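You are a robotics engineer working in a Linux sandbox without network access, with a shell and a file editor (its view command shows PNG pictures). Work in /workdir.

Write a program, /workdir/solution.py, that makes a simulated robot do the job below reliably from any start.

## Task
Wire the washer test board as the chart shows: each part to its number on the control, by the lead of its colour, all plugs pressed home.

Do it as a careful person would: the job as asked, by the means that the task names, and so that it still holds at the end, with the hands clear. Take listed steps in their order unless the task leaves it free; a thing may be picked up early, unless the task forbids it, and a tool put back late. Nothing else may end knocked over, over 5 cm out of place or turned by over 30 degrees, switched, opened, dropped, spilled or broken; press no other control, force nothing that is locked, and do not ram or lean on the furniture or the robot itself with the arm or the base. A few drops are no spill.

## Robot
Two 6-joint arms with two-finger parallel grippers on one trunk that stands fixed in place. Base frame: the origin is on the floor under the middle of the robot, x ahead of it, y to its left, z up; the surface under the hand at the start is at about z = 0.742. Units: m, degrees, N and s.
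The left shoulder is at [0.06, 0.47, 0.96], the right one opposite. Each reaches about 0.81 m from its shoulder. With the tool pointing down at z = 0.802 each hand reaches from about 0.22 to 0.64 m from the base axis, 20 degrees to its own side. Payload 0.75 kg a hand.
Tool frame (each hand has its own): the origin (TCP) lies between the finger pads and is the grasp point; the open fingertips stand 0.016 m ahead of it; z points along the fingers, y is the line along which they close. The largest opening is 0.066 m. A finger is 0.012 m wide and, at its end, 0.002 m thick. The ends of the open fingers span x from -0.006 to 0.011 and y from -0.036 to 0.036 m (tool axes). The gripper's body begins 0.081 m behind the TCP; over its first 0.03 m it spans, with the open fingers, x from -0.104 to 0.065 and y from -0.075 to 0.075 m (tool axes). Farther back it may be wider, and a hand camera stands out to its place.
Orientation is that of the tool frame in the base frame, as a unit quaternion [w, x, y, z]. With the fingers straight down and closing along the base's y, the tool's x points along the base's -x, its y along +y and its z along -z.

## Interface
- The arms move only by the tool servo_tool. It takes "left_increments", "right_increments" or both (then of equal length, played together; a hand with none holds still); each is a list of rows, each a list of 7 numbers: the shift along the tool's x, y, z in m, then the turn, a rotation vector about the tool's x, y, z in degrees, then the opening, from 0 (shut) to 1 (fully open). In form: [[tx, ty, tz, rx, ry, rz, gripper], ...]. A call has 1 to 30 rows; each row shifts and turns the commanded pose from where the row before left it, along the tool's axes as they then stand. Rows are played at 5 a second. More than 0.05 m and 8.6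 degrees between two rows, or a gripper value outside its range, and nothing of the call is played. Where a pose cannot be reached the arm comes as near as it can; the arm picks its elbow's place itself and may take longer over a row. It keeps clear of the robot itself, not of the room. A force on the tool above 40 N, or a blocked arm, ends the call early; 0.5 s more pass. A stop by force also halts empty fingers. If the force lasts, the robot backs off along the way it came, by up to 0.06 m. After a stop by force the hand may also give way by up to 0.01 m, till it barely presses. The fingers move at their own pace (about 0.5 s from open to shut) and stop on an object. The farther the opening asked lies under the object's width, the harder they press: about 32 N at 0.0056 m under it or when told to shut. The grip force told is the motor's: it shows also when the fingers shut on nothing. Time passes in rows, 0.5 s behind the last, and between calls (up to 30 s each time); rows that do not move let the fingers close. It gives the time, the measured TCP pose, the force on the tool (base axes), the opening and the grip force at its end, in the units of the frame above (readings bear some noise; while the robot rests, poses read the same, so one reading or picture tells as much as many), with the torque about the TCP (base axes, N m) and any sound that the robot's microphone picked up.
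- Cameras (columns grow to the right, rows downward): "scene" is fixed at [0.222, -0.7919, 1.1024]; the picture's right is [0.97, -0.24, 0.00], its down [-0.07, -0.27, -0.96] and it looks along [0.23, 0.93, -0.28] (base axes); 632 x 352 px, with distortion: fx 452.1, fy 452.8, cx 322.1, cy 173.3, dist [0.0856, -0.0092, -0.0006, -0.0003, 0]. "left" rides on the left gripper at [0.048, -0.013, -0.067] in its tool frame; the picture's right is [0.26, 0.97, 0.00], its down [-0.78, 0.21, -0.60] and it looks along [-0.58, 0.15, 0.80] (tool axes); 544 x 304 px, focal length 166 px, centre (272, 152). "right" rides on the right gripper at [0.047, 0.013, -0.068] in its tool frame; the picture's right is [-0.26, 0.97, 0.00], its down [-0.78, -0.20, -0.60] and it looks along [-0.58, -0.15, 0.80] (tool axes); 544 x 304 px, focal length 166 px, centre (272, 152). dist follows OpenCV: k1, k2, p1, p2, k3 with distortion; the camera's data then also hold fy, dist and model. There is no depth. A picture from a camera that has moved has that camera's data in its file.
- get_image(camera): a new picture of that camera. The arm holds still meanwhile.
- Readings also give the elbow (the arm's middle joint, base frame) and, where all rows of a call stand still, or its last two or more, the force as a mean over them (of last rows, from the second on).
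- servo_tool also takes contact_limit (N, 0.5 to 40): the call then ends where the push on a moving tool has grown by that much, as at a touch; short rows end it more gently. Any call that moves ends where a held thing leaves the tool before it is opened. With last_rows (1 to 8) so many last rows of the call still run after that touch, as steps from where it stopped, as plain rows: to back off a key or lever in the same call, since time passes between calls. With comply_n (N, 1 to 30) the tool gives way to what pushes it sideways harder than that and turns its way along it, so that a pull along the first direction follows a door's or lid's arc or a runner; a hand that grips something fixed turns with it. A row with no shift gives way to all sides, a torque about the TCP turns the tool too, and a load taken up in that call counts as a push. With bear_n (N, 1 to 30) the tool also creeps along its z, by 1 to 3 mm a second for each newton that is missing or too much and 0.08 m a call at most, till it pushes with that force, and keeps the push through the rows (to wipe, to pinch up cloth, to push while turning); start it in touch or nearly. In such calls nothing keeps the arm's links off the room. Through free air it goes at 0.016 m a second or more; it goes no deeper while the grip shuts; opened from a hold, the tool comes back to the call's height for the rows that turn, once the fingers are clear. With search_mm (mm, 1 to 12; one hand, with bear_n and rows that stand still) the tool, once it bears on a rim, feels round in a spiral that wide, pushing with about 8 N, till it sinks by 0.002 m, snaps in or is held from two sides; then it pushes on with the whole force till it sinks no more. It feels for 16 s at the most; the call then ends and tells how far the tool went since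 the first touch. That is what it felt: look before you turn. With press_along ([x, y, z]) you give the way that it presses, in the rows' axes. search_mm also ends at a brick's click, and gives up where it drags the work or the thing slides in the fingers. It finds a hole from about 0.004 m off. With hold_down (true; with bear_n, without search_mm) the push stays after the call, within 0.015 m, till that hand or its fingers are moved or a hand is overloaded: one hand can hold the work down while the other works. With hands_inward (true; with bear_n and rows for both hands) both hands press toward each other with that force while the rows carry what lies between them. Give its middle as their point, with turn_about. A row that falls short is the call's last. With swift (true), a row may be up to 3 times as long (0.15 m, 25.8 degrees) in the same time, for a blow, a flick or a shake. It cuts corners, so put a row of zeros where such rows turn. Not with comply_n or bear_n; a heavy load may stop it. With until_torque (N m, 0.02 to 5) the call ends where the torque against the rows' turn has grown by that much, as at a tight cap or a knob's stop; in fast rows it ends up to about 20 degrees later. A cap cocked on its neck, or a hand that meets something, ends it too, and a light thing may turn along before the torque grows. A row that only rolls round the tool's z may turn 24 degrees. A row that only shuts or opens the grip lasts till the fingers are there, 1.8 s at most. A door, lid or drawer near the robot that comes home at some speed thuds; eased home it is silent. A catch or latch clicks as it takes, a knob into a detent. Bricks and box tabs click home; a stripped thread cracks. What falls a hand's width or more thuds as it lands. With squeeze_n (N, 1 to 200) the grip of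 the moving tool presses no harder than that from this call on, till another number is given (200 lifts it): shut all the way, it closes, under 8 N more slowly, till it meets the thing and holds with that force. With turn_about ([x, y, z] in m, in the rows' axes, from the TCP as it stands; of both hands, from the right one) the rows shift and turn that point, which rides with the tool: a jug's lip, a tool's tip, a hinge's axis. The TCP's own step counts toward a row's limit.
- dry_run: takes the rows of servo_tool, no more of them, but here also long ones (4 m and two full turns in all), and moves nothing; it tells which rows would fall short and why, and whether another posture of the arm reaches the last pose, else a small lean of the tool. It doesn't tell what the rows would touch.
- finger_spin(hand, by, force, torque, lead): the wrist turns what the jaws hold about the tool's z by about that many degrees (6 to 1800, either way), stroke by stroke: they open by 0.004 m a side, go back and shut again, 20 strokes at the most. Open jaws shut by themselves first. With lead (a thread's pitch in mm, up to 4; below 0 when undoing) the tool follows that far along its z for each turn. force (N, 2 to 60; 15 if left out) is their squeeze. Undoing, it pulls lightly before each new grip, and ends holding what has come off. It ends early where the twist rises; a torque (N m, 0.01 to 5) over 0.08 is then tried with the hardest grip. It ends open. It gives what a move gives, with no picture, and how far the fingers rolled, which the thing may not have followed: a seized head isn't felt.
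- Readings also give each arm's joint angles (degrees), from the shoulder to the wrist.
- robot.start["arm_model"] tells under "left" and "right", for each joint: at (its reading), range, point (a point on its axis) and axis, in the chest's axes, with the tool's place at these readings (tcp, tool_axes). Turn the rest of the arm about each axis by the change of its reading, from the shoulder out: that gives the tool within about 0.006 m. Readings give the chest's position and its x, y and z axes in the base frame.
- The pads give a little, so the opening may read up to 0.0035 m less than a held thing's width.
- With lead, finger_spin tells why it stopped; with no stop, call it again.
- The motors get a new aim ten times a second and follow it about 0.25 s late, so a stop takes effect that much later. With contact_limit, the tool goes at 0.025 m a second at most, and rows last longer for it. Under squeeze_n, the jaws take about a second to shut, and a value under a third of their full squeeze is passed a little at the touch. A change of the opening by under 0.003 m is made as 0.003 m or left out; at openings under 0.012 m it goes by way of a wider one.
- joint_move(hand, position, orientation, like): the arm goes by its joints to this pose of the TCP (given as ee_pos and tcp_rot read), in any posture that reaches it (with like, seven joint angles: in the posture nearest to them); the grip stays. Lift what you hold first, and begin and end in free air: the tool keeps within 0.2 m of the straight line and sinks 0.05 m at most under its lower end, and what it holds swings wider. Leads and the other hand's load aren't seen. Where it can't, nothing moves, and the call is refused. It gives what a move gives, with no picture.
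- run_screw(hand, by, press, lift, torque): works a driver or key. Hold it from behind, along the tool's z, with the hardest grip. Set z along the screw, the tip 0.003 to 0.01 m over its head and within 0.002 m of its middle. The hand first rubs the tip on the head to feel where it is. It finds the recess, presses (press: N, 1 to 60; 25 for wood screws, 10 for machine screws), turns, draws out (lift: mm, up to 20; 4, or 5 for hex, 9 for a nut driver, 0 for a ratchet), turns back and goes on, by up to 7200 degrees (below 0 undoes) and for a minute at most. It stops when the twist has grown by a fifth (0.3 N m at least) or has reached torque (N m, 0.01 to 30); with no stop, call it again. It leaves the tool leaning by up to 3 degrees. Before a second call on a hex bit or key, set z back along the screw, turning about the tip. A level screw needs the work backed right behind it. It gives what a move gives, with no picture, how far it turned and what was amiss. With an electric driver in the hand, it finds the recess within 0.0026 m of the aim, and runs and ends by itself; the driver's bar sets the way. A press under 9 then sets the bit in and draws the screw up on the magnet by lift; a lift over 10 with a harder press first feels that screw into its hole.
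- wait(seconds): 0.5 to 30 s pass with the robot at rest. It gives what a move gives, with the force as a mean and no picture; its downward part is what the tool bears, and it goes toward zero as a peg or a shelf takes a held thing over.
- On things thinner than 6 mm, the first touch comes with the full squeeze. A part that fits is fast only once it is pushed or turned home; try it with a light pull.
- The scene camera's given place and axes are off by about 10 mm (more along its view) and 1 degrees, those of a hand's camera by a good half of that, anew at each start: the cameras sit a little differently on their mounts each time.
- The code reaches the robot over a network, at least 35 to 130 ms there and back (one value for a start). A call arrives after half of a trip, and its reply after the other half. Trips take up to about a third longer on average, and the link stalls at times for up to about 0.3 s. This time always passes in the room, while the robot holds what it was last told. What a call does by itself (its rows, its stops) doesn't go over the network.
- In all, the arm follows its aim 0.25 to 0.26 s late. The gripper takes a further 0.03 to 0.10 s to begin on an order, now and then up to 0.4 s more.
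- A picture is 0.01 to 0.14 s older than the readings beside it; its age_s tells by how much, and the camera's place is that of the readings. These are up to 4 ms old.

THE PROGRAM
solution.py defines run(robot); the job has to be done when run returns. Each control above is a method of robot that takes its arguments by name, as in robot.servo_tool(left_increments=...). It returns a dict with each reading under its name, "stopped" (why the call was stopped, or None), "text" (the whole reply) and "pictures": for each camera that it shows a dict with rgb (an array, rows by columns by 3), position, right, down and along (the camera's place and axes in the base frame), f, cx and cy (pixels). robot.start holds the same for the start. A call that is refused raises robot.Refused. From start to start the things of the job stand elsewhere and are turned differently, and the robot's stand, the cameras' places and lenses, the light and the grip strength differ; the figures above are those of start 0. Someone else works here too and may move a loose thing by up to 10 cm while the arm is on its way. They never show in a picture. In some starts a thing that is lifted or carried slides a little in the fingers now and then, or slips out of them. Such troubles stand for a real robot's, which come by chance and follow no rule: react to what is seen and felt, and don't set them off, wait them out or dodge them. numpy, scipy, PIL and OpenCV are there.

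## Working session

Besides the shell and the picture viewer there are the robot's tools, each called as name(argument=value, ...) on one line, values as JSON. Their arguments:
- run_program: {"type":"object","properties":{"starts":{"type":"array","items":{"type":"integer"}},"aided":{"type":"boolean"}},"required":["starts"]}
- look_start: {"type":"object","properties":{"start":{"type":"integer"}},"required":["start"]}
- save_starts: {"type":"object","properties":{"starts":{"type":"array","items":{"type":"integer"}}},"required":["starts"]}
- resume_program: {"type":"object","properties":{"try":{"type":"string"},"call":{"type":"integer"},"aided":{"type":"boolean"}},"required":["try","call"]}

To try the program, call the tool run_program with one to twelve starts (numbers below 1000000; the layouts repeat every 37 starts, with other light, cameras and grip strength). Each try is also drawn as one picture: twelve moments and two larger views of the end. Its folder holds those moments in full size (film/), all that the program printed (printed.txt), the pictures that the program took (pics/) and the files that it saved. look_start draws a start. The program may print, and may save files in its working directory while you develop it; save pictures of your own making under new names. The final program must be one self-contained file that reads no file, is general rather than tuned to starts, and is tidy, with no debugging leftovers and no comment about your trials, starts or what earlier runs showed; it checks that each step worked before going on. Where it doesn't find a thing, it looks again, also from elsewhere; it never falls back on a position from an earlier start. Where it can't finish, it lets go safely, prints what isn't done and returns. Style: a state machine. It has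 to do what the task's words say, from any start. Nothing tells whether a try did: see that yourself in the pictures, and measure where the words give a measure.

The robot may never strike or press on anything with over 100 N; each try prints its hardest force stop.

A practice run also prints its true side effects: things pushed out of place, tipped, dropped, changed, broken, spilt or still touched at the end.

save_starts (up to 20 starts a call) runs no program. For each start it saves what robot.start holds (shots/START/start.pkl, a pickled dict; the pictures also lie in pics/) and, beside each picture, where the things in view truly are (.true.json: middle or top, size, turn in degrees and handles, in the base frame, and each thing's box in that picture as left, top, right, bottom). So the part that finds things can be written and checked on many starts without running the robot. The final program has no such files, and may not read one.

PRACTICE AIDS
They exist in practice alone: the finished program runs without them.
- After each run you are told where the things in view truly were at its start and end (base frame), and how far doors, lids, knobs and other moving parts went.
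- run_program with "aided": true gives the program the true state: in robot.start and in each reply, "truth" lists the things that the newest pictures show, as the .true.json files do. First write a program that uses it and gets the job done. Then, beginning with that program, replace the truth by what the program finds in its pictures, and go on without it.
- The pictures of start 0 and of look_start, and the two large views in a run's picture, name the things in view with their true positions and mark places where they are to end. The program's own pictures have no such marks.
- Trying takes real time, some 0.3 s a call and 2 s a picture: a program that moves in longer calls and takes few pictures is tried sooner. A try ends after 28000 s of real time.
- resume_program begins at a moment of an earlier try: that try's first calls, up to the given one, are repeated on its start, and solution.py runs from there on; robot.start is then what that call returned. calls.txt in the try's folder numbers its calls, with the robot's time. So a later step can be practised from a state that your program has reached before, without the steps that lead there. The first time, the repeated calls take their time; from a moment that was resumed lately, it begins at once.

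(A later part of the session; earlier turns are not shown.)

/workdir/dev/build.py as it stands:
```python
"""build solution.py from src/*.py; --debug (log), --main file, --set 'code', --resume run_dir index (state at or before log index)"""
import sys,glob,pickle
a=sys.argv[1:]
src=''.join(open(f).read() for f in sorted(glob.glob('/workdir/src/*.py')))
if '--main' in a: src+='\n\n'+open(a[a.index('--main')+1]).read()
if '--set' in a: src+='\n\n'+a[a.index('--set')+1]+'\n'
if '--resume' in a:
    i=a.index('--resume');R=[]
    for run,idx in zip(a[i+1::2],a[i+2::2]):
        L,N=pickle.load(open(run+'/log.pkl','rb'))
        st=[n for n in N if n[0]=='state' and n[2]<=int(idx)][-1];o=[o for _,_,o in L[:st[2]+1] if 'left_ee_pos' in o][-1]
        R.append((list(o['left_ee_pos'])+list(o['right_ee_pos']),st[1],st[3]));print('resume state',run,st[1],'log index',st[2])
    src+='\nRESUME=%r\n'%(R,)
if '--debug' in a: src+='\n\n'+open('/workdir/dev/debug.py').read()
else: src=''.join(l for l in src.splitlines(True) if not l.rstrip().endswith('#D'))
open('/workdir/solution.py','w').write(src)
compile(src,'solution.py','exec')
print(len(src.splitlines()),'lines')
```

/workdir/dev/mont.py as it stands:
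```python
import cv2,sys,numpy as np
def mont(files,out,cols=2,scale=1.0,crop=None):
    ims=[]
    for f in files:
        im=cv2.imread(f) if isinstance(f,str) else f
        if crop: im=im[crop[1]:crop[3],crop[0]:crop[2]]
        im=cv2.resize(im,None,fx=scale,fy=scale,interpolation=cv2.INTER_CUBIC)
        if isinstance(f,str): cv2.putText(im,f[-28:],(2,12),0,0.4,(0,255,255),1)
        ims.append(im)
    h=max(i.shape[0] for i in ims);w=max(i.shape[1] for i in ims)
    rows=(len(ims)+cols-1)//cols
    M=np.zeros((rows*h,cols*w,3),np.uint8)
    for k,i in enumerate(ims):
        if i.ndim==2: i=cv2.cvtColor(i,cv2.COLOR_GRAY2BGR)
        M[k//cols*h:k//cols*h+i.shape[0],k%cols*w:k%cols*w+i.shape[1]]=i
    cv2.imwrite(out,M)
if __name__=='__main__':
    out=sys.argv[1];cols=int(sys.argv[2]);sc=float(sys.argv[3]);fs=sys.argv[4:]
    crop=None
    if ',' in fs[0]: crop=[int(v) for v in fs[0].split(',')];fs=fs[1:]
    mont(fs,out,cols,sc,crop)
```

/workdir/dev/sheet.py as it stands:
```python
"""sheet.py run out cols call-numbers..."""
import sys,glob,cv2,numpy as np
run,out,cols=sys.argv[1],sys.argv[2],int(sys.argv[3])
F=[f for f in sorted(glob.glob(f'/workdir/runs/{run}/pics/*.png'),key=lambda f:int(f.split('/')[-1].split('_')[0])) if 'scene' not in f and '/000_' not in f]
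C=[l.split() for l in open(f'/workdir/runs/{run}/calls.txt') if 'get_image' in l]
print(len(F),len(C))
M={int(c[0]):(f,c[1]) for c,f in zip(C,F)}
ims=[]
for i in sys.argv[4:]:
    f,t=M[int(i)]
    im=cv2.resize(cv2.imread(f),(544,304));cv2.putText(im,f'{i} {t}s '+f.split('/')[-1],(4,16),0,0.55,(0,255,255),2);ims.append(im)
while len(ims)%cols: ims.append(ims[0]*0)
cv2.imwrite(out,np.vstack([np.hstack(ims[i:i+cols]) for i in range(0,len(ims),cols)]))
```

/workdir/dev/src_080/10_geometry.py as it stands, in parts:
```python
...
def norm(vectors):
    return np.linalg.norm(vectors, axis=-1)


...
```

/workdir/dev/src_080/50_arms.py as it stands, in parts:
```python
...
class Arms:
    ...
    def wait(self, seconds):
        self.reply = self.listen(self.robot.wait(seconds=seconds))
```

View /workdir/view/s1027a.png

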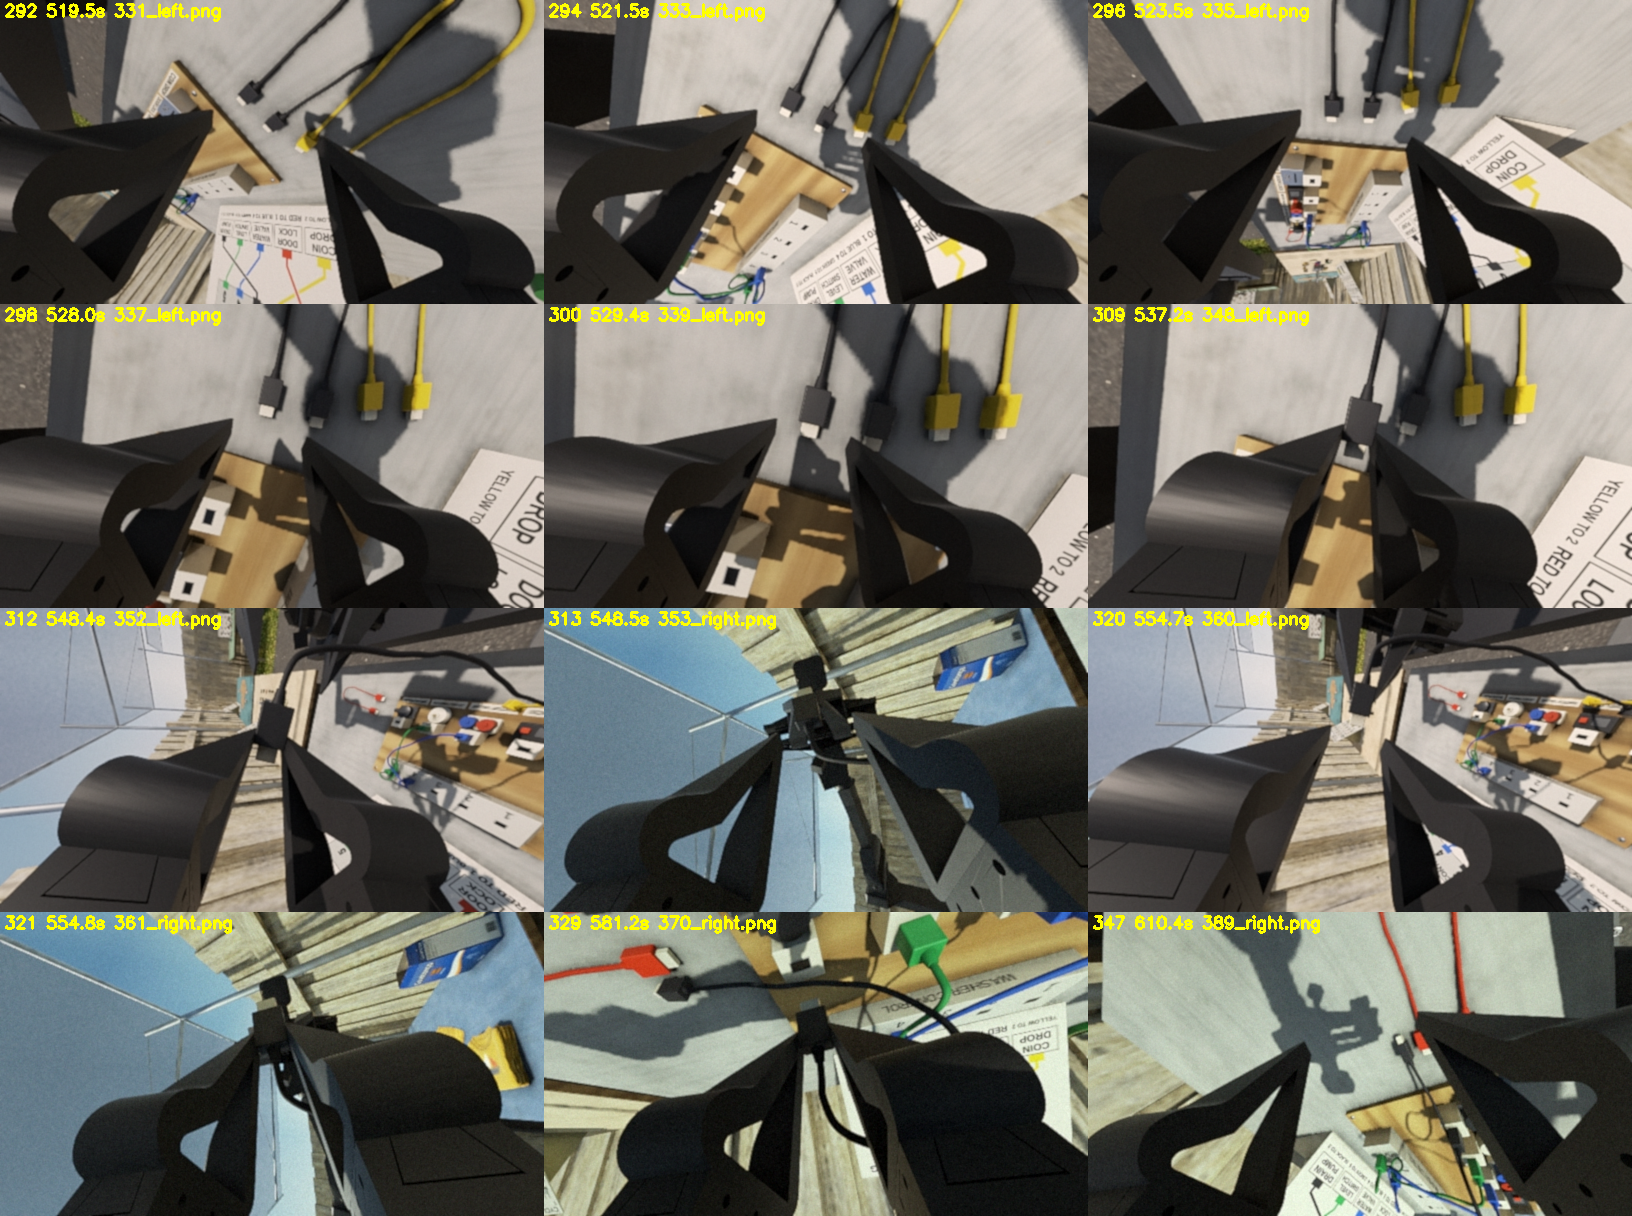

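```bash
cd /workdir && python3 - <<'E'
import cv2,numpy as np
R='runs/080_start1027/'
a=[cv2.imread(R+'film/'+f) for f in ('00_0s.png','04_317s.png','05_491s.png','06_755s.png')]
print(a[0].shape)
c=[cv2.resize(x[220:352,150:450],None,fx=2.6,fy=2.6,interpolation=cv2.INTER_CUBIC) for x in a]
top=np.vstack([np.hstack(c[:2]),np.hstack(c[2:])])
b=[cv2.resize(cv2.imread(R+'pics/'+f)[20:152,244:544],None,fx=2.6,fy=2.6,interpolation=cv2.INTER_CUBIC) for f in ('352_left.png','360_left.png')]
cv2.imwrite('view/s1027b.png',np.vstack([top,np.hstack(b)]))
E
```

```text
(400, 640, 3)
```

View /workdir/view/s1027b.png

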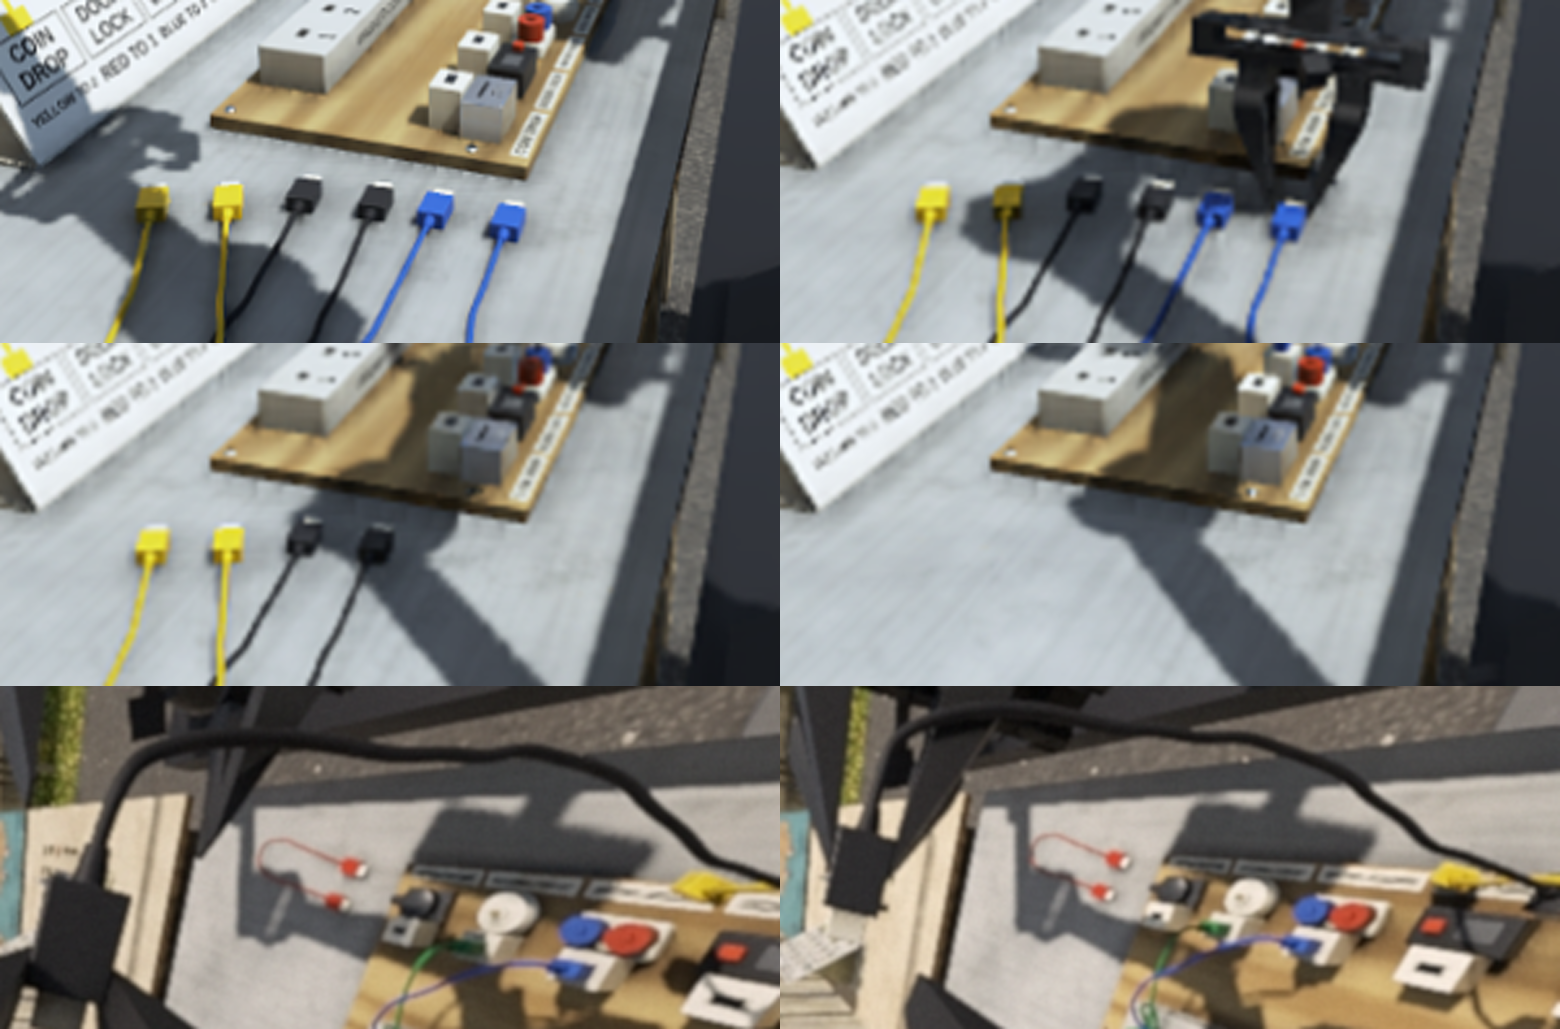

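```bash
cd /workdir && cat src/70_planner.py
```

```text
# ---------------------------------------------------------------- choosing grips and poses

HAND_CORNERS = np.array([(x, y * side, z) for side in (1, -1) for x, y, z in (
    (27, 42, -48), (-25, 42, -50), (66, 32, -62), (32, 75, -81), (-32, 75, -81), (-104, 30, -81),
    (-104, 30, -111), (45, 45, -200), (-45, 45, -200), (5, 32, -15))]) * MM
# Boxes (mm): the parts, the table, the board, the control and the sockets in the board's frame; the robot's deck.
PARTS = np.array([[(-46, y - 22, -90), (-13, y + 22, 0)] for y in PART_YS]) * MM
FIXTURES = np.array([[(-900, -900, -900), (900, 900, TABLE_Z)], list(zip(BOARD_XS, BOARD_YS, (-90, BOARD_Z))),
                     [(103, -135, -90), (157, 135, 0)],
                     *([(-13, y - 15, -90), (13, y + 15, 0)] for y in PART_YS), *(PARTS / MM)]) * MM
DECK = np.array([[(-900, -900, 0), (160, 900, 830)]]) * MM


def grip_pose(angle, along, across=0.0):
    """A tool in the plug's frame, its pads at a place (mm), the plug's tip turned by angle to its camera."""
    return shift(np.array([across, 0, along]) * MM) @ turn(Y, -angle) @ shift(-PAD)


def grip_angle(held):
    return np.arctan2(held[0, 2], held[2, 2]) / DEG


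def grip_place(held):
    """Where the pads lie in the plug's frame (mm)."""
    return carry(inverse(held), PAD[None])[0] / MM


def grip_roll(held):
    return wrap(np.arctan2(held[1, 0], held[1, 1]) / DEG, 180)


def grip_kind(gap):
    """How shut fingers hold a plug, by the gap between them."""
    return (None, "narrow", "wide", "across", None)[np.digitize(gap / MM, (8, 14, 18.4, 22.5))]


def squared_up(held, gap):
    """The pose of a plug in the tool's frame once the fingers have shut on it to this gap."""
    square, station = shift(place(held) * [1, 0, 1]) @ turn(Y, grip_angle(held)), grip_place(held)[2]
    by_its_tip = grip_kind(gap) == "narrow" and station > 7 and abs(grip_roll(held)) < 20
    if by_its_tip:
        return square @ shift(min(0, station - 17) * MM * Z)
    return square @ turn(Z, {"narrow": 90, "wide": 0}.get(grip_kind(gap), grip_roll(held)))


def backed(poses, distance):
    return poses @ shift(-distance * Z)


def box_distance(points, boxes):
    """The signed distance of points from the nearest box."""
    beyond = np.maximum(boxes[:, 0] - points[..., None, :], points[..., None, :] - boxes[:, 1])
    return (norm(np.maximum(beyond, 0)) + np.minimum(beyond.max(-1), 0)).min(-1)


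class Planner:
    """Weighs tool poses by how easily an arm takes them and how clear the hand stays."""

    # Where the pads take a plug (mm along it), and the cost of the weaker grip across its corners.
    FRONT, REAR, ACROSS = 11, -4, 6.5

    def __init__(self, arms, seated):
        self.arms, self.rig, self.seated = arms, arms.rig, seated
        self.random = np.random.RandomState(0)

    def socket_pose(self, socket, height=0.0):
        """The pose of a plug with its tip this high over the socket's mouth."""
        return self.rig.board @ shift(np.array([*socket, TIP[2]]) * MM + height * Z) @ turn(Y, 180)

    def boxes(self):
        plugs = [[(x - 9, y - 12, 0), (x + 9, y + 12, 36)] for x, y in self.seated]
        return np.vstack([FIXTURES, np.reshape(plugs, (-1, 2, 3)) * MM])

    def clearance(self, points):
        """The signed distance of points from the table, the board with all that is on it, and the deck."""
        local = carry(inverse(self.rig.board), points)
        return np.minimum(box_distance(local, self.boxes()), box_distance(points, DECK))

    def buried(self, points):
        """How far points lie below the top of what is at or right beside them."""
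        local, boxes = carry(inverse(self.rig.board), points)[..., None, :], self.boxes()
        beside = np.maximum(boxes[:, 0] - local, local - boxes[:, 1])[..., :2].max(-1)
        return ((boxes[:, 1, 2] - local[..., 2]) * ramp(beside, 2 * MM, 0)).max(-1)

    def likely(self, points):
        """How well each place suits a loose plug, which lies on something, not in it, and seldom among the parts."""
        clearance, from_parts = self.clearance(points), box_distance(carry(inverse(self.rig.board), points), PARTS)
        doubt = np.maximum(ramp(clearance, 8 * MM, 22 * MM), ramp(from_parts, 16 * MM, 11 * MM))
        return ramp(clearance, -3 * MM, 3 * MM) * (1 - 0.25 * doubt)

    def effort(self, hand, poses, room=0.02):
        corners = carry(poses, HAND_CORNERS)
        local, free = carry(inverse(self.rig.board), corners), self.clearance(corners).min(-1)
        chart = np.max([0.205 + 0.4 * local[..., 2] - 0.9 * local[..., 0], np.abs(local[..., 1]) - 0.27,
                        local[..., 2] - 0.225], 0).min(-1)
        crowding = 4 * np.maximum(0, 1 - free / room) ** 2 + 2 * np.maximum(0, 1 - chart / 0.03)
        crowding += 12 * ramp(box_distance(corners, DECK).min(-1), 0.032, 0)
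        return strain(self.rig.joints(hand, poses)) + crowding

    def ease(self, hand, wish, distance=0.03, angle=15, tool=np.eye(4)):
        """A pose that the arm takes easily, with the frame that bears the tool near the wished one."""
        spread = np.array([distance] * 3 + [angle * DEG] * 3)

        def score(values):
            return -self.effort(hand, wish @ twist(values) @ tool, 0.04) - norm(values / spread) ** 2

        return wish @ twist(climb(score, np.zeros((1, 6)), spread, rounds=10)[0][0]) @ tool

    def pressing(self, hand, socket, grips):
        """The cost of pressing a plug home by each grip; the shoulder needs room to bear down."""
        poses = self.socket_pose(socket) @ grips
        return self.effort(hand, poses) + (np.maximum(0, self.rig.joints(hand, poses)[..., 1] - 57) / 4) ** 2

    def insertion(self, socket):
        """The hand and the grip that suit a socket best: across the plug's corners only for a far one."""
        angles, rolls = lattice(np.arange(25, 63, 2.5), (0, 32, -32)).T
        grips = turn(Z, rolls) @ grip_pose(angles, self.REAR)
        costs = np.array([self.pressing(hand, socket, grips) - SIDE[hand] * socket[1] / 40 for hand in HANDS])
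        costs += ((angles - 30) / 18) ** 2 + self.ACROSS * (rolls != 0)
        hand, grip = np.unravel_index(costs.argmin(), costs.shape)
        return HANDS[hand], grips[grip]

    def regrip(self, hand, socket):
        """Some good grip on a plug that stands in its socket."""
        angles, rolls = lattice(np.arange(15, 63, 2.5), (0, 32, -32)).T
        grips = turn(Z, rolls) @ grip_pose(angles, self.REAR)
        costs = self.pressing(hand, socket, grips) + ((angles - 25) / 25) ** 2 + self.ACROSS * (rolls != 0)
        return grips[(costs + self.random.rand(len(costs))).argmin()]

    def pick(self, plug, stations, near=None, whim=0):
        """The cost, hand and tool pose for taking up a lying plug, each hand at its station along it."""
        upright = max((plug @ turn(Z, roll) for roll in range(0, 360, 90)), key=lambda pose: pose[2, 0])
        on_edge = abs(plug[2, 1]) > abs(plug[2, 0])
        upright = shift(np.clip(7.5 * MM - self.clearance(place(plug)[None])[0], -MM, 3 * MM) * Z) @ upright
        angle, lean, flip, rise = lattice(np.arange(37.5, 143, 7.5), np.arange(-40, 41, 5), (0, 180), (0, 3, 6)).T
        height, width = BODY[[1, 0]] if on_edge else BODY[:2]
        fingertips = lattice((-6, 11), (-width - 6.5, width + 6.5), [16]) * MM
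        options = []
        for hand, station in stations.items():
            pads = upright @ shift(station * MM * Z) @ turn(Z, lean) @ turn(Y, -angle)
            poses = shift(np.outer(rise + 0.12 * np.abs(lean), MM * Z)) @ pads @ turn(Z, flip) @ shift(-PAD)
            top_edges = carry(inverse(poses) @ upright, lattice([height], (-width, width), [station]) * MM)
            costs = (self.effort(hand, poses) + strain(self.rig.joints(hand, backed(poses, 0.04))) / 4
                     + (lean / 15) ** 2 + 20 * np.maximum(0, 0.8 + poses[:, 2, 2]) + (rise / (2 + 2 * on_edge)) ** 2
                     + 12 * ramp(self.buried(carry(poses, fingertips)).max(-1), 2 * MM, 11 * MM)
                     + 12 * ramp(top_edges[..., 2].max(-1), 11 * MM, 18 * MM))
            if station == self.FRONT:
                costs += ((angle - 110) / 20) ** 2 + UNREACHABLE * (angle < 90) + 3 * on_edge * (angle < 120)
            else:
                costs += ((angle - 80) / 30) ** 2 + flip / 150
            costs += whim * self.random.rand(len(costs)) if near is None else (apart(poses, near)[1] / 20) ** 2
            options.append((costs.min() + 2 * whim * self.random.rand(), hand, poses[costs.argmin()]))
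        return min(options, key=lambda option: option[0])

    def stroke(self, plug, stations):
        """The cost, hand and end poses of a stroke over the table that draws a plug, or its lead, to a better place."""
        hand = min(HANDS, key=lambda hand: norm(place(plug) - SHOULDER[hand]))
        outward, board = heading(place(plug) - SHOULDER[hand]), self.rig.board
        behind, tilt = lattice((0, 0.035, 0.055), np.arange(0, 43, 3)).T
        spots = carry(inverse(board) @ plug, -np.outer(behind, Z))
        spots = carry(board, spots * [1, 1, 0] + (TABLE_Z - 2) * MM * Z)
        options = []
        for way in turn(Z, outward + np.arange(105, 256, 25))[:, :3, 0]:
            tips = spots + np.linspace(-0.02, 0.08, 6)[:, None, None] * way
            poses = backed(tool_pose(tips[[0, -2]], outward, tilt), 0.016)
            room = box_distance(carry(inverse(board), tips[2:]), self.boxes()[1:]).min(0)
            costs = self.effort(hand, poses).max(0) / 4 + 70 * behind + 30 * ramp(room, 0.024, 0.01)
            costs += self.pick(shift(0.06 * way) @ plug, stations)[0] + (self.buried(tips[0]) / (7 * MM)) ** 2
            options.append((costs.min(), hand, poses[:, costs.argmin()]))
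        return min(options, key=lambda option: option[0])

    def meeting(self, turns, last, anchor, reach):
        """The cost and plug pose that suit these turns of (hand, grip) and the way on to the last joints."""
        def score(values):
            poses, cost = twist(values), 0
            joints = [self.rig.joints(hand, poses @ grip) for hand, grip in turns]
            for hand, grip in turns:
                cost += self.effort(hand, poses @ grip, 0.11)
                cost += self.effort(hand, backed(poses @ grip, 0.06), 0.05) / 2
            cost += (norm(joints[0] - self.arms.joints(turns[0][0])) + norm(joints[-1] - last)) / 200
            cost += norm(joints[1] - self.arms.joints(turns[1][0])) / 400
            cost += sum((norm(again - joints[0]) / 120) ** 2 for again in joints[2:])
            cost += (np.maximum(0, norm(place(poses) - anchor) - reach) / 0.025) ** 2
            cost += (np.maximum(0, 0.3 - poses[:, 0, 3]) / 0.03) ** 2 + 4 * np.maximum(0, 0.2 - poses[:, 2, 2]) ** 2
            return -cost

        turned = Rotation.random(1200, random_state=self.random).as_rotvec()
        centre = anchor + unit(np.array([0.38, 0, 1.2]) - anchor) * reach
        starts = np.c_[np.tile(centre, (len(turned), 1)), turned]
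        starts = starts[np.argsort(-score(starts))[:4]]
        found, scores = climb(score, starts, np.array([0.03] * 3 + [0.2] * 3), rounds=8, brood=40)
        return -scores[0], twist(found[0])

    def handover(self, holder, held, socket, anchor, reach, whim):
        """Where to bring a held plug and the grips by which it gets ready; whim gives other ways a chance."""
        def facing(first, second):
            return first[:3, 2] @ second[:3, 2] < np.cos(108 * DEG)

        inserter, ready = self.insertion(socket)
        grip, helper, station = inverse(held), OTHER[inserter], grip_place(held)[2]
        at_wrong_end = station < 5 if holder == helper else station > 9
        if at_wrong_end:
            return np.inf, None, None
        last = self.rig.joints(inserter, self.socket_pose(socket) @ ready)
        rolls = turn(Z, np.arange(0, 360, 90))
        readies = rolls[::2] @ ready
        if holder == helper:
            ways = [[(inserter, ready)] for ready in readies if facing(grip, ready)]
            ways = ways or [[(inserter, rear)] for rear in rolls @ grip_pose(45, self.REAR) if facing(grip, rear)]
        else:
            fronts = [*(rolls @ grip_pose(135, self.FRONT)), *(rolls @ grip_pose(165, self.FRONT))]
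            ways = [[(helper, front), (inserter, ready)] for front in fronts
                    for ready in readies if facing(grip, front) and facing(front, ready)]
        plans = [(*self.meeting([(holder, grip), *way], last, anchor, reach), way) for way in ways]
        return min(plans, key=lambda plan: plan[0] + whim * self.random.rand(), default=(np.inf, None, None))
```

```bash
cd /workdir && diff -rq src dev/src_080; cmp solution.py runs/080_start1027/solution.py; python3 dev/sheet.py 080_start1027 view/s1027c.png 2 19 21 23 292 && python3 - <<'E'
import cv2
im=cv2.imread('/workdir/view/s1027c.png');cv2.imwrite('/workdir/view/s1027c.png',cv2.resize(im,None,fx=1.4,fy=1.4,interpolation=cv2.INTER_CUBIC))
E
ls runs | awk -F'start' '{print $2%37, $0}' | awk '$1==28'; cat dev/load.py; cat dev/debug.py | head -90
```

```text
506 506
28 064_start250
28 076_start324
28 080_start1027
"""dev helper: exec all src files into this namespace, plus drawing helpers"""
import glob,pickle,sys,time,json,os
sys.path.insert(0,'/workdir/dev')
for _f in sorted(glob.glob('/workdir/src/*.py')):
    exec(compile(open(_f).read(),_f,'exec'))
from mont import mont
np.set_printoptions(suppress=True,linewidth=220,precision=3)
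def read_pose(d,h):
    q=d[h+'_tcp_rot'];T=shift(d[h+'_ee_pos']);T[:3,:3]=Rotation.from_quat([q[1],q[2],q[3],q[0]]).as_matrix();return T
def canvas(v,s=2,gamma=.7):
    im=((np.clip(v.rgb,0,255)/255)**gamma*255).astype(np.uint8)[...,::-1]
    return cv2.resize(im,None,fx=s,fy=s,interpolation=cv2.INTER_CUBIC)
def dots(im,px,s=2,col=(0,255,0),r=1):
    for p in px:
        if abs(p).max()<3000: cv2.circle(im,(int(round(((p[0]+.5)*s-.5)*4)),int(round(((p[1]+.5)*s-.5)*4))),int(r*4),col,-1,cv2.LINE_AA,2)
    return im
def draw(im,v,outline,T,s=2,col=(0,255,0),r=.7):
    P=outline.rows[:,:3];px=v.project(carry(T,P))
    ok=(sample(v.clear,px)>.99)&~outline.hidden(P,place(inverse(T)))
    return dots(im,px[ok],s,col,r)
def label(im,t,y=14): cv2.putText(im,t,(3,y),0,.5,(0,0,0),3);cv2.putText(im,t,(3,y),0,.5,(0,255,255),1);return im
def load_log(run):
    L,N=pickle.load(open(f'{run}/log.pkl','rb'))
    for n,k,o in L:
        for p in (o.get('pictures') or {}).values(): p['rgb']=cv2.imdecode(p['rgb'],1)
    return L,N
def log_pics(L):
    """(call index, hand, picture, last reading, truth)"""
    last=None
    for i,(n,k,o) in enumerate(L):
        if 'left_ee_pos' in o: last=o
        for c,p in (o.get('pictures') or {}).items():
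            if c!='scene': yield i,c,p,last,o.get('truth')
def log_view(c,p,last):
    a=Arms.__new__(Arms);a.reply=last
    return View(p,c,a.joints(c),a.gap(c))
def dataset(s):
    """calibrated views and true plugs of a collector run"""
    if s in (0,3,4,6,21,35):
        L,N=load_log(f'runs/018_start{s}');rig=Rig();rig.mount,rig.errors,rig.sightings,rig.board=N[0]
    else:
        L,N=load_log(f'runs/017_start{s}');rig=Rig();rig.mount,_,obs=pickle.load(open('dev/calib1.pkl','rb'))[s]
        for x in obs: rig.sightings[x[1]].append((x[2],x[3],np.linalg.cholesky(np.linalg.inv(np.linalg.inv(x[4])*4+np.diag([.4*MM]*3+[.1*DEG]*3)**2)).T))
        x=obs[1];rig.board=forward(x[1],x[2])@rig.mount[x[1]]@x[3];rig.adjust()
    V=[];T={}
    for i,c,p,last,tr in log_pics(L):
        v=log_view(c,p,last);v.mask_fingers(rig.mount[c]);v.pose=rig.tool(c,v.joints)@rig.mount[c];v.i=i;V.append(v)
        for t in tr or []:
            if 'plug' in t['name']: T[t['name'].split()[0],tuple(np.round(t['centre'],2))]=shift(t['centre'])@turn(Z,t['yaw']+90)@turn(Y,90)@shift(-.0005*Z)
    return rig,V,[(k[0],P) for k,P in T.items()]
SETS=(0,3,4,6,21,35,2,8,18,1)
import pickle as _pk, time as _tm, zlib as _zl
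_run=run
NOTES=[]
TRACE=[]
def note(*a):
    f=lambda x:('%.3g'%x if isinstance(x,float) else '['+' '.join('%.1f'%v if abs(v)<20 else '%.0f'%v for v in x)+']' if isinstance(x,np.ndarray) else str(x))
    t=[o['time'] for _,_,o in SPY.log if 'time' in o][-1]
    TRACE.append('%d t%.0f '%(len(SPY.log)-1,t)+' '.join(map(f,a)))
def mmdeg(T): return untwist(T)/([MM]*3+[DEG]*3)
def shot(tag,views,pose):
    for v in views: NOTES.append(('shot',tag,v.index,inverse(v.pose)@pose,v.pose))
def snap(job,name):
    NOTES.append(('state',name,len(SPY.log)-1,_pk.dumps(dict(rig=vars(job.rig),arms={k:v for k,v in vars(job.arms).items() if k in('aim','slack','opening')},job={k:v for k,v in vars(job).items() if k not in('rig','arms','plan','views','bearings','angles')}))))
def _pack(o):
    o=dict(o)
    if o.get('pictures'): o['pictures']={c_:dict(p,rgb=cv2.imencode('.png',np.asarray(p['rgb']))[1]) for c_,p in o['pictures'].items()}
    return o
class _Spy:
    def __init__(s,r): s.r=r;s.start=r.start;s.Refused=r.Refused;s.log=[('start',{},_pack(r.start))]
    def __getattr__(s,n):
        f=getattr(s.r,n)
        def g(**k):
            try: o=f(**k)
            except s.Refused as e:
                s.log.append((n,dict(k),{'refused':str(e)}));raise
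            s.log.append((n,dict(k),_pack(o)));return o
        return g
def run(robot):
    np.set_printoptions(suppress=True,linewidth=220,precision=3)
    spy=_Spy(robot);t=_tm.time();c=_tm.process_time()
    globals()['SPY']=spy
    try: _run(spy)
    finally:
        L=spy.log
        open('trace.txt','w').write('\n'.join(TRACE)+'\n')
        _pk.dump((L,NOTES),open('log.pkl','wb'))
        print('real %.0f s, cpu %.0f s, pics %d, rss %d MB'%(_tm.time()-t,_tm.process_time()-c,sum(n=='get_image' for n,_,_ in L),__import__('resource').getrusage(0).ru_maxrss/1024))
def resume(job,robot):
    if 'RESUME' not in globals(): return None
    _,name,blob=min(RESUME,key=lambda r:norm(np.r_[robot.start['left_ee_pos'],robot.start['right_ee_pos']]-r[0]));d=_pk.loads(blob)
    vars(job.rig).update(d['rig']);vars(job.arms).update(d['arms']);seated=d['job'].pop('seated');vars(job).update(d['job']);job.seated.update(seated);job.views=[]
    return getattr(job,name)
```

View /workdir/view/s1027c.png

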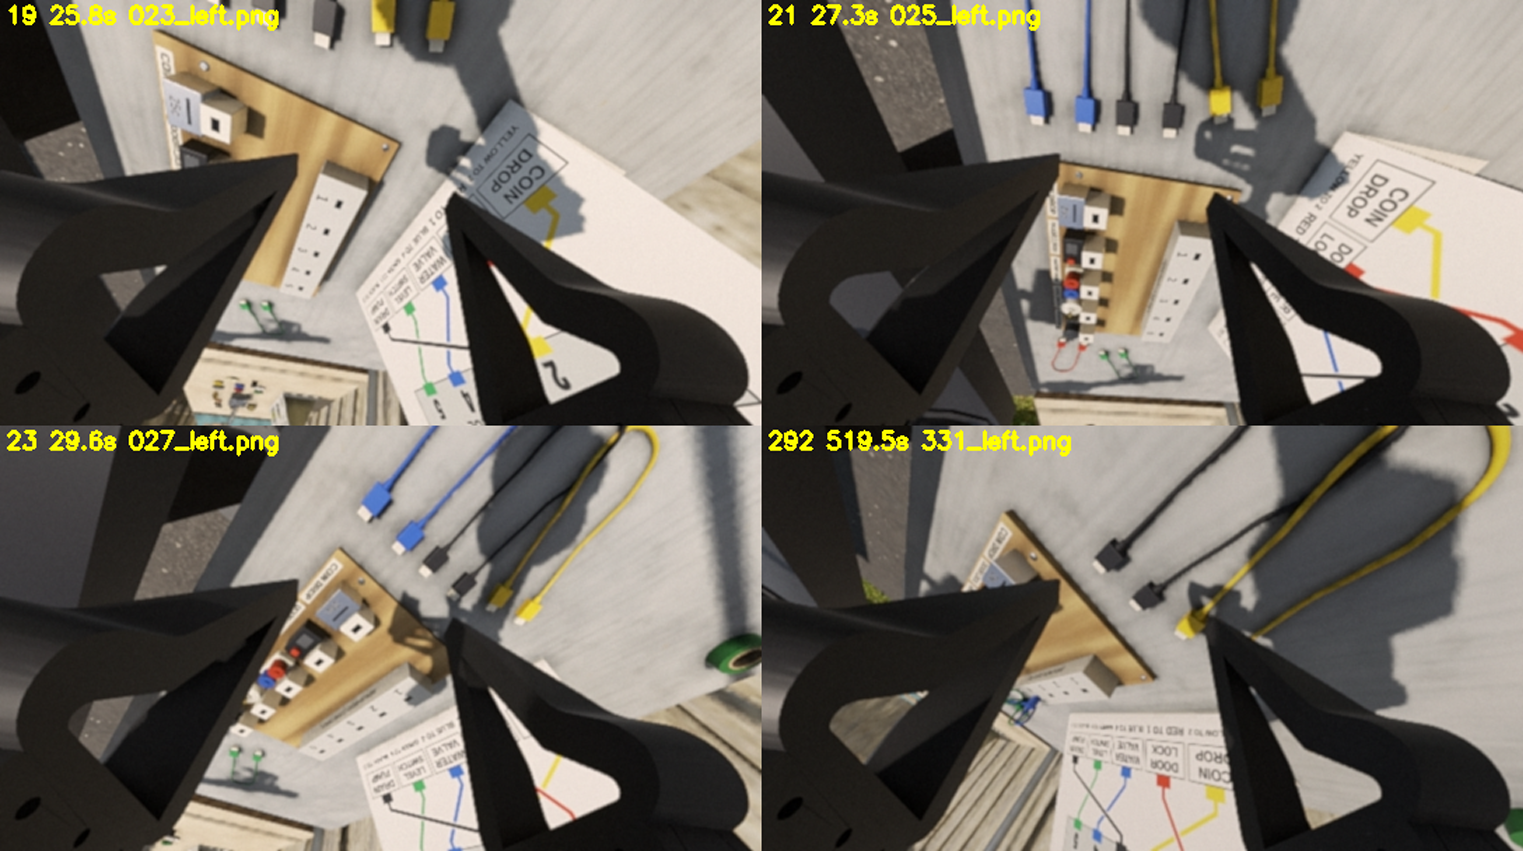

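```bash
cd /workdir && cat > dev/along.py <<'E'
"""how often handling one lead moved another loose one"""
import pickle,glob,sys,numpy as np
from multiprocessing import Pool
def one(r):
    try: L,N=pickle.load(open(r+'/log.pkl','rb'))
    except Exception as e: return None
    tr=[l.split() for l in open(r+'/trace.txt') if '=====' in l]
    marks=[(int(t[0]),t[3]) for t in tr]
    states=[(n[2],n[1]) for n in N if n[0]=='state']
    if not marks: return None
    first={}
    for i,c in marks: first.setdefault(c,i)
    base={};out=[];z0=None;flag=set()
    for i,(n,k,o) in enumerate(L):
        for t in o.get('truth') or []:
            if 'plug' not in t['name']: continue
            c=t['name'].split()[0];p=np.array(t['centre'])
            if i<marks[0][0]: base.setdefault(c,[]).append(p);z0=p[2]
            elif c in base and i<first.get(c,1e9):
                d=np.linalg.norm(np.array(base[c])-p,axis=1).min()
                key=(c,d>0.04,p[2]-z0>0.03)
                if d>0.04 and key not in flag:
                    flag.add(key)
                    out.append(f"{c}@{i}({[m for m in marks if m[0]<=i][-1][1]},{[s for s in states if s[0]<i][-1][1]}) d{d*1e3:.0f} z{(p[2]-z0)*1e3:.0f}")
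    return (r,out) if base else None
if __name__=='__main__':
    R=sorted(sum([glob.glob('runs/'+g) for g in sys.argv[1:]],[]))
    with Pool(4) as p: res=[x for x in p.map(one,R) if x]
    print(len(res),'runs')
    for r,o in res:
        if o: print(r[5:],'L%d'%(int(r.split('start')[1].split('_')[0])%37),'; '.join(o))
E
python3 dev/along.py '05*' '06*' '07*' | cut -c1-200
```

```text
86 runs
051_start165 L17 red@63(green,meet) d43 z2
060_start220 L35 black@226(blue,meet) d58 z2
064_start250 L28 yellow@267(black,meet) d292 z127; yellow@268(black,hand_over) d87 z7
065_start268 L9 red@97(green,insert) d42 z3
076_start324 L28 yellow@285(black,meet) d54 z0
076_start350 L17 red@139(green,pick) d43 z0; red@141(green,pick) d178 z178
079_start331 L35 black@216(blue,meet) d50 z5
079_start340 L7 red@533(black,lift) d58 z48; red@540(black,hand_over) d43 z11
```

```bash
cd /workdir && sed -n 306,330p runs/080_start1027/calls.txt | tr '\n' ';' && cat > solution.py <<'E'
def run(robot):
    for i in range(3):
        o=robot.get_image(camera="scene")
        print([(t['name'],t['centre']) for t in o.get('truth',[]) if 'yellow' in t['name'] or 'black' in t['name']])
        robot.wait(seconds=10)
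E
```

```text
306 534.3 s servo_tool;307 535.4 s servo_tool;308 537.2 s servo_tool;309 537.2 s get_image;310 543.6 s servo_tool;311 548.3 s servo_tool;312 548.4 s get_image;313 548.5 s get_image;314 549.9 s servo_tool;315 550.7 s servo_tool;316 551.4 s servo_tool;317 552.6 s servo_tool;318 553.7 s servo_tool;319 554.7 s servo_tool;320 554.7 s get_image;321 554.8 s get_image;322 558.0 s servo_tool;323 564.7 s servo_tool;324 565.4 s servo_tool;325 572.0 s wait;326 576.8 s servo_tool;327 579.4 s wait;328 581.1 s servo_tool;329 581.2 s get_image;330 582.3 s servo_tool;
```

resume_program(try="080_start1027", call=310, aided=true)

```text
start 1027: the program ran to its end; ended at 575 s after 6 calls; force stops 0; side effects: black lead a is still touched; picture: runs/081_start1027/film.png
truly, at the start (base frame, m): yellow lead middle [0.46, 0.395, 0.736]; yellow plug middle [0.478, 0.292, 0.738], turned -156.0 degrees; yellow plug middle [0.523, 0.308, 0.738], turned -156.0 degrees; red lead middle [0.315, -0.35, 0.735]; red plug middle [0.31, -0.244, 0.738], turned -11.0 degrees; red plug middle [0.357, -0.253, 0.738], turned -11.0 degrees; blue lead middle [0.323, 0.364, 0.735]; blue plug middle [0.3, 0.26, 0.738], turned -179.0 degrees; blue plug middle [0.348, 0.261, 0.738], turned -179.0 degrees; green lead middle [0.469, -0.38, 0.735]; green plug middle [0.409, -0.293, 0.738], turned 22.0 degrees; green plug middle [0.453, -0.276, 0.738], turned 22.0 degrees; black lead middle [0.402, 0.37, 0.736]; black plug middle [0.388, 0.265, 0.738], turned -175.0 degrees; black plug middle [0.435, 0.27, 0.738], turned -172.0 degrees; wiring chart middle [0.715, 0.076, 0.865], turned -91.0 degrees
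truly, at the end (base frame, m): yellow lead middle [0.322, 0.174, 0.857]; yellow plug middle [0.306, 0.065, 0.837], turned -109.0 degrees; yellow plug middle [0.414, 0.216, 0.747], turned -73.0 degrees; red lead middle [0.314, -0.349, 0.735]; red plug middle [0.31, -0.244, 0.738], turned -11.0 degrees; red plug middle [0.354, -0.251, 0.738], turned -9.0 degrees; blue lead middle [0.452, -0.048, 0.817]; blue plug middle [0.503, -0.04, 0.79], turned -91.0 degrees; blue plug middle [0.369, 0.013, 0.79], turned -90.0 degrees; green lead middle [0.463, -0.078, 0.81]; green plug middle [0.503, -0.092, 0.79], turned -91.0 degrees; green plug middle [0.369, -0.06, 0.79], turned 90.0 degrees; black lead middle [0.295, 0.1, 1.073]; black plug middle [0.341, 0.102, 1.235], turned -117.0 degrees; black plug middle [0.311, 0.115, 0.883], turned 13.0 degrees
[('yellow lead', [0.368, 0.205, 0.848]), ('yellow plug', [0.326, 0.081, 0.853]), ('yellow plug', [0.479, 0.269, 0.745]), ('black lead', [0.305, 0.11, 1.073]), ('black plug', [0.341, 0.102, 1.235]), ('black plug', [0.338, 0.137, 0.887])]
[('yellow lead', [0.322, 0.174, 0.857]), ('yellow plug', [0.306, 0.065, 0.837]), ('yellow plug', [0.414, 0.216, 0.747]), ('black lead', [0.295, 0.1, 1.073]), ('black plug', [0.341, 0.102, 1.235]), ('black plug', [0.311, 0.115, 0.883])]
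[('yellow lead', [0.322, 0.174, 0.857]), ('yellow plug', [0.306, 0.065, 0.837]), ('yellow plug', [0.414, 0.216, 0.747]), ('black lead', [0.295, 0.1, 1.073]), ('black plug', [0.341, 0.102, 1.235]), ('black plug', [0.311, 0.115, 0.883])]
```

```bash
cd /workdir && python3 dev/build.py >/dev/null; cmp solution.py runs/080_start1027/solution.py; ls runs/081_start1027/pics runs/081_start1027/film; python3 - <<'E'
import cv2,glob,numpy as np
F=sorted(glob.glob('runs/081_start1027/film/*.png'))
a=cv2.imread(F[-1]);b=cv2.imread(sorted(glob.glob('runs/081_start1027/pics/*scene.png'))[-1])
a=cv2.resize(a[0:330,250:520],None,fx=2.7,fy=2.7,interpolation=cv2.INTER_CUBIC);b=cv2.resize(b[0:330,150:420],None,fx=2.7,fy=2.7,interpolation=cv2.INTER_CUBIC)
cv2.imwrite('view/s1027d.png',np.hstack([a,b]))
E
```

```text
runs/081_start1027/film:
00_0s.png
01_26s.png
02_49s.png
03_98s.png
04_124s.png
05_163s.png
06_205s.png
07_269s.png
08_334s.png
09_417s.png
10_519s.png
11_575s.png

runs/081_start1027/pics:
351_scene.json
351_scene.png
353_scene.json
353_scene.png
355_scene.json
355_scene.png
```

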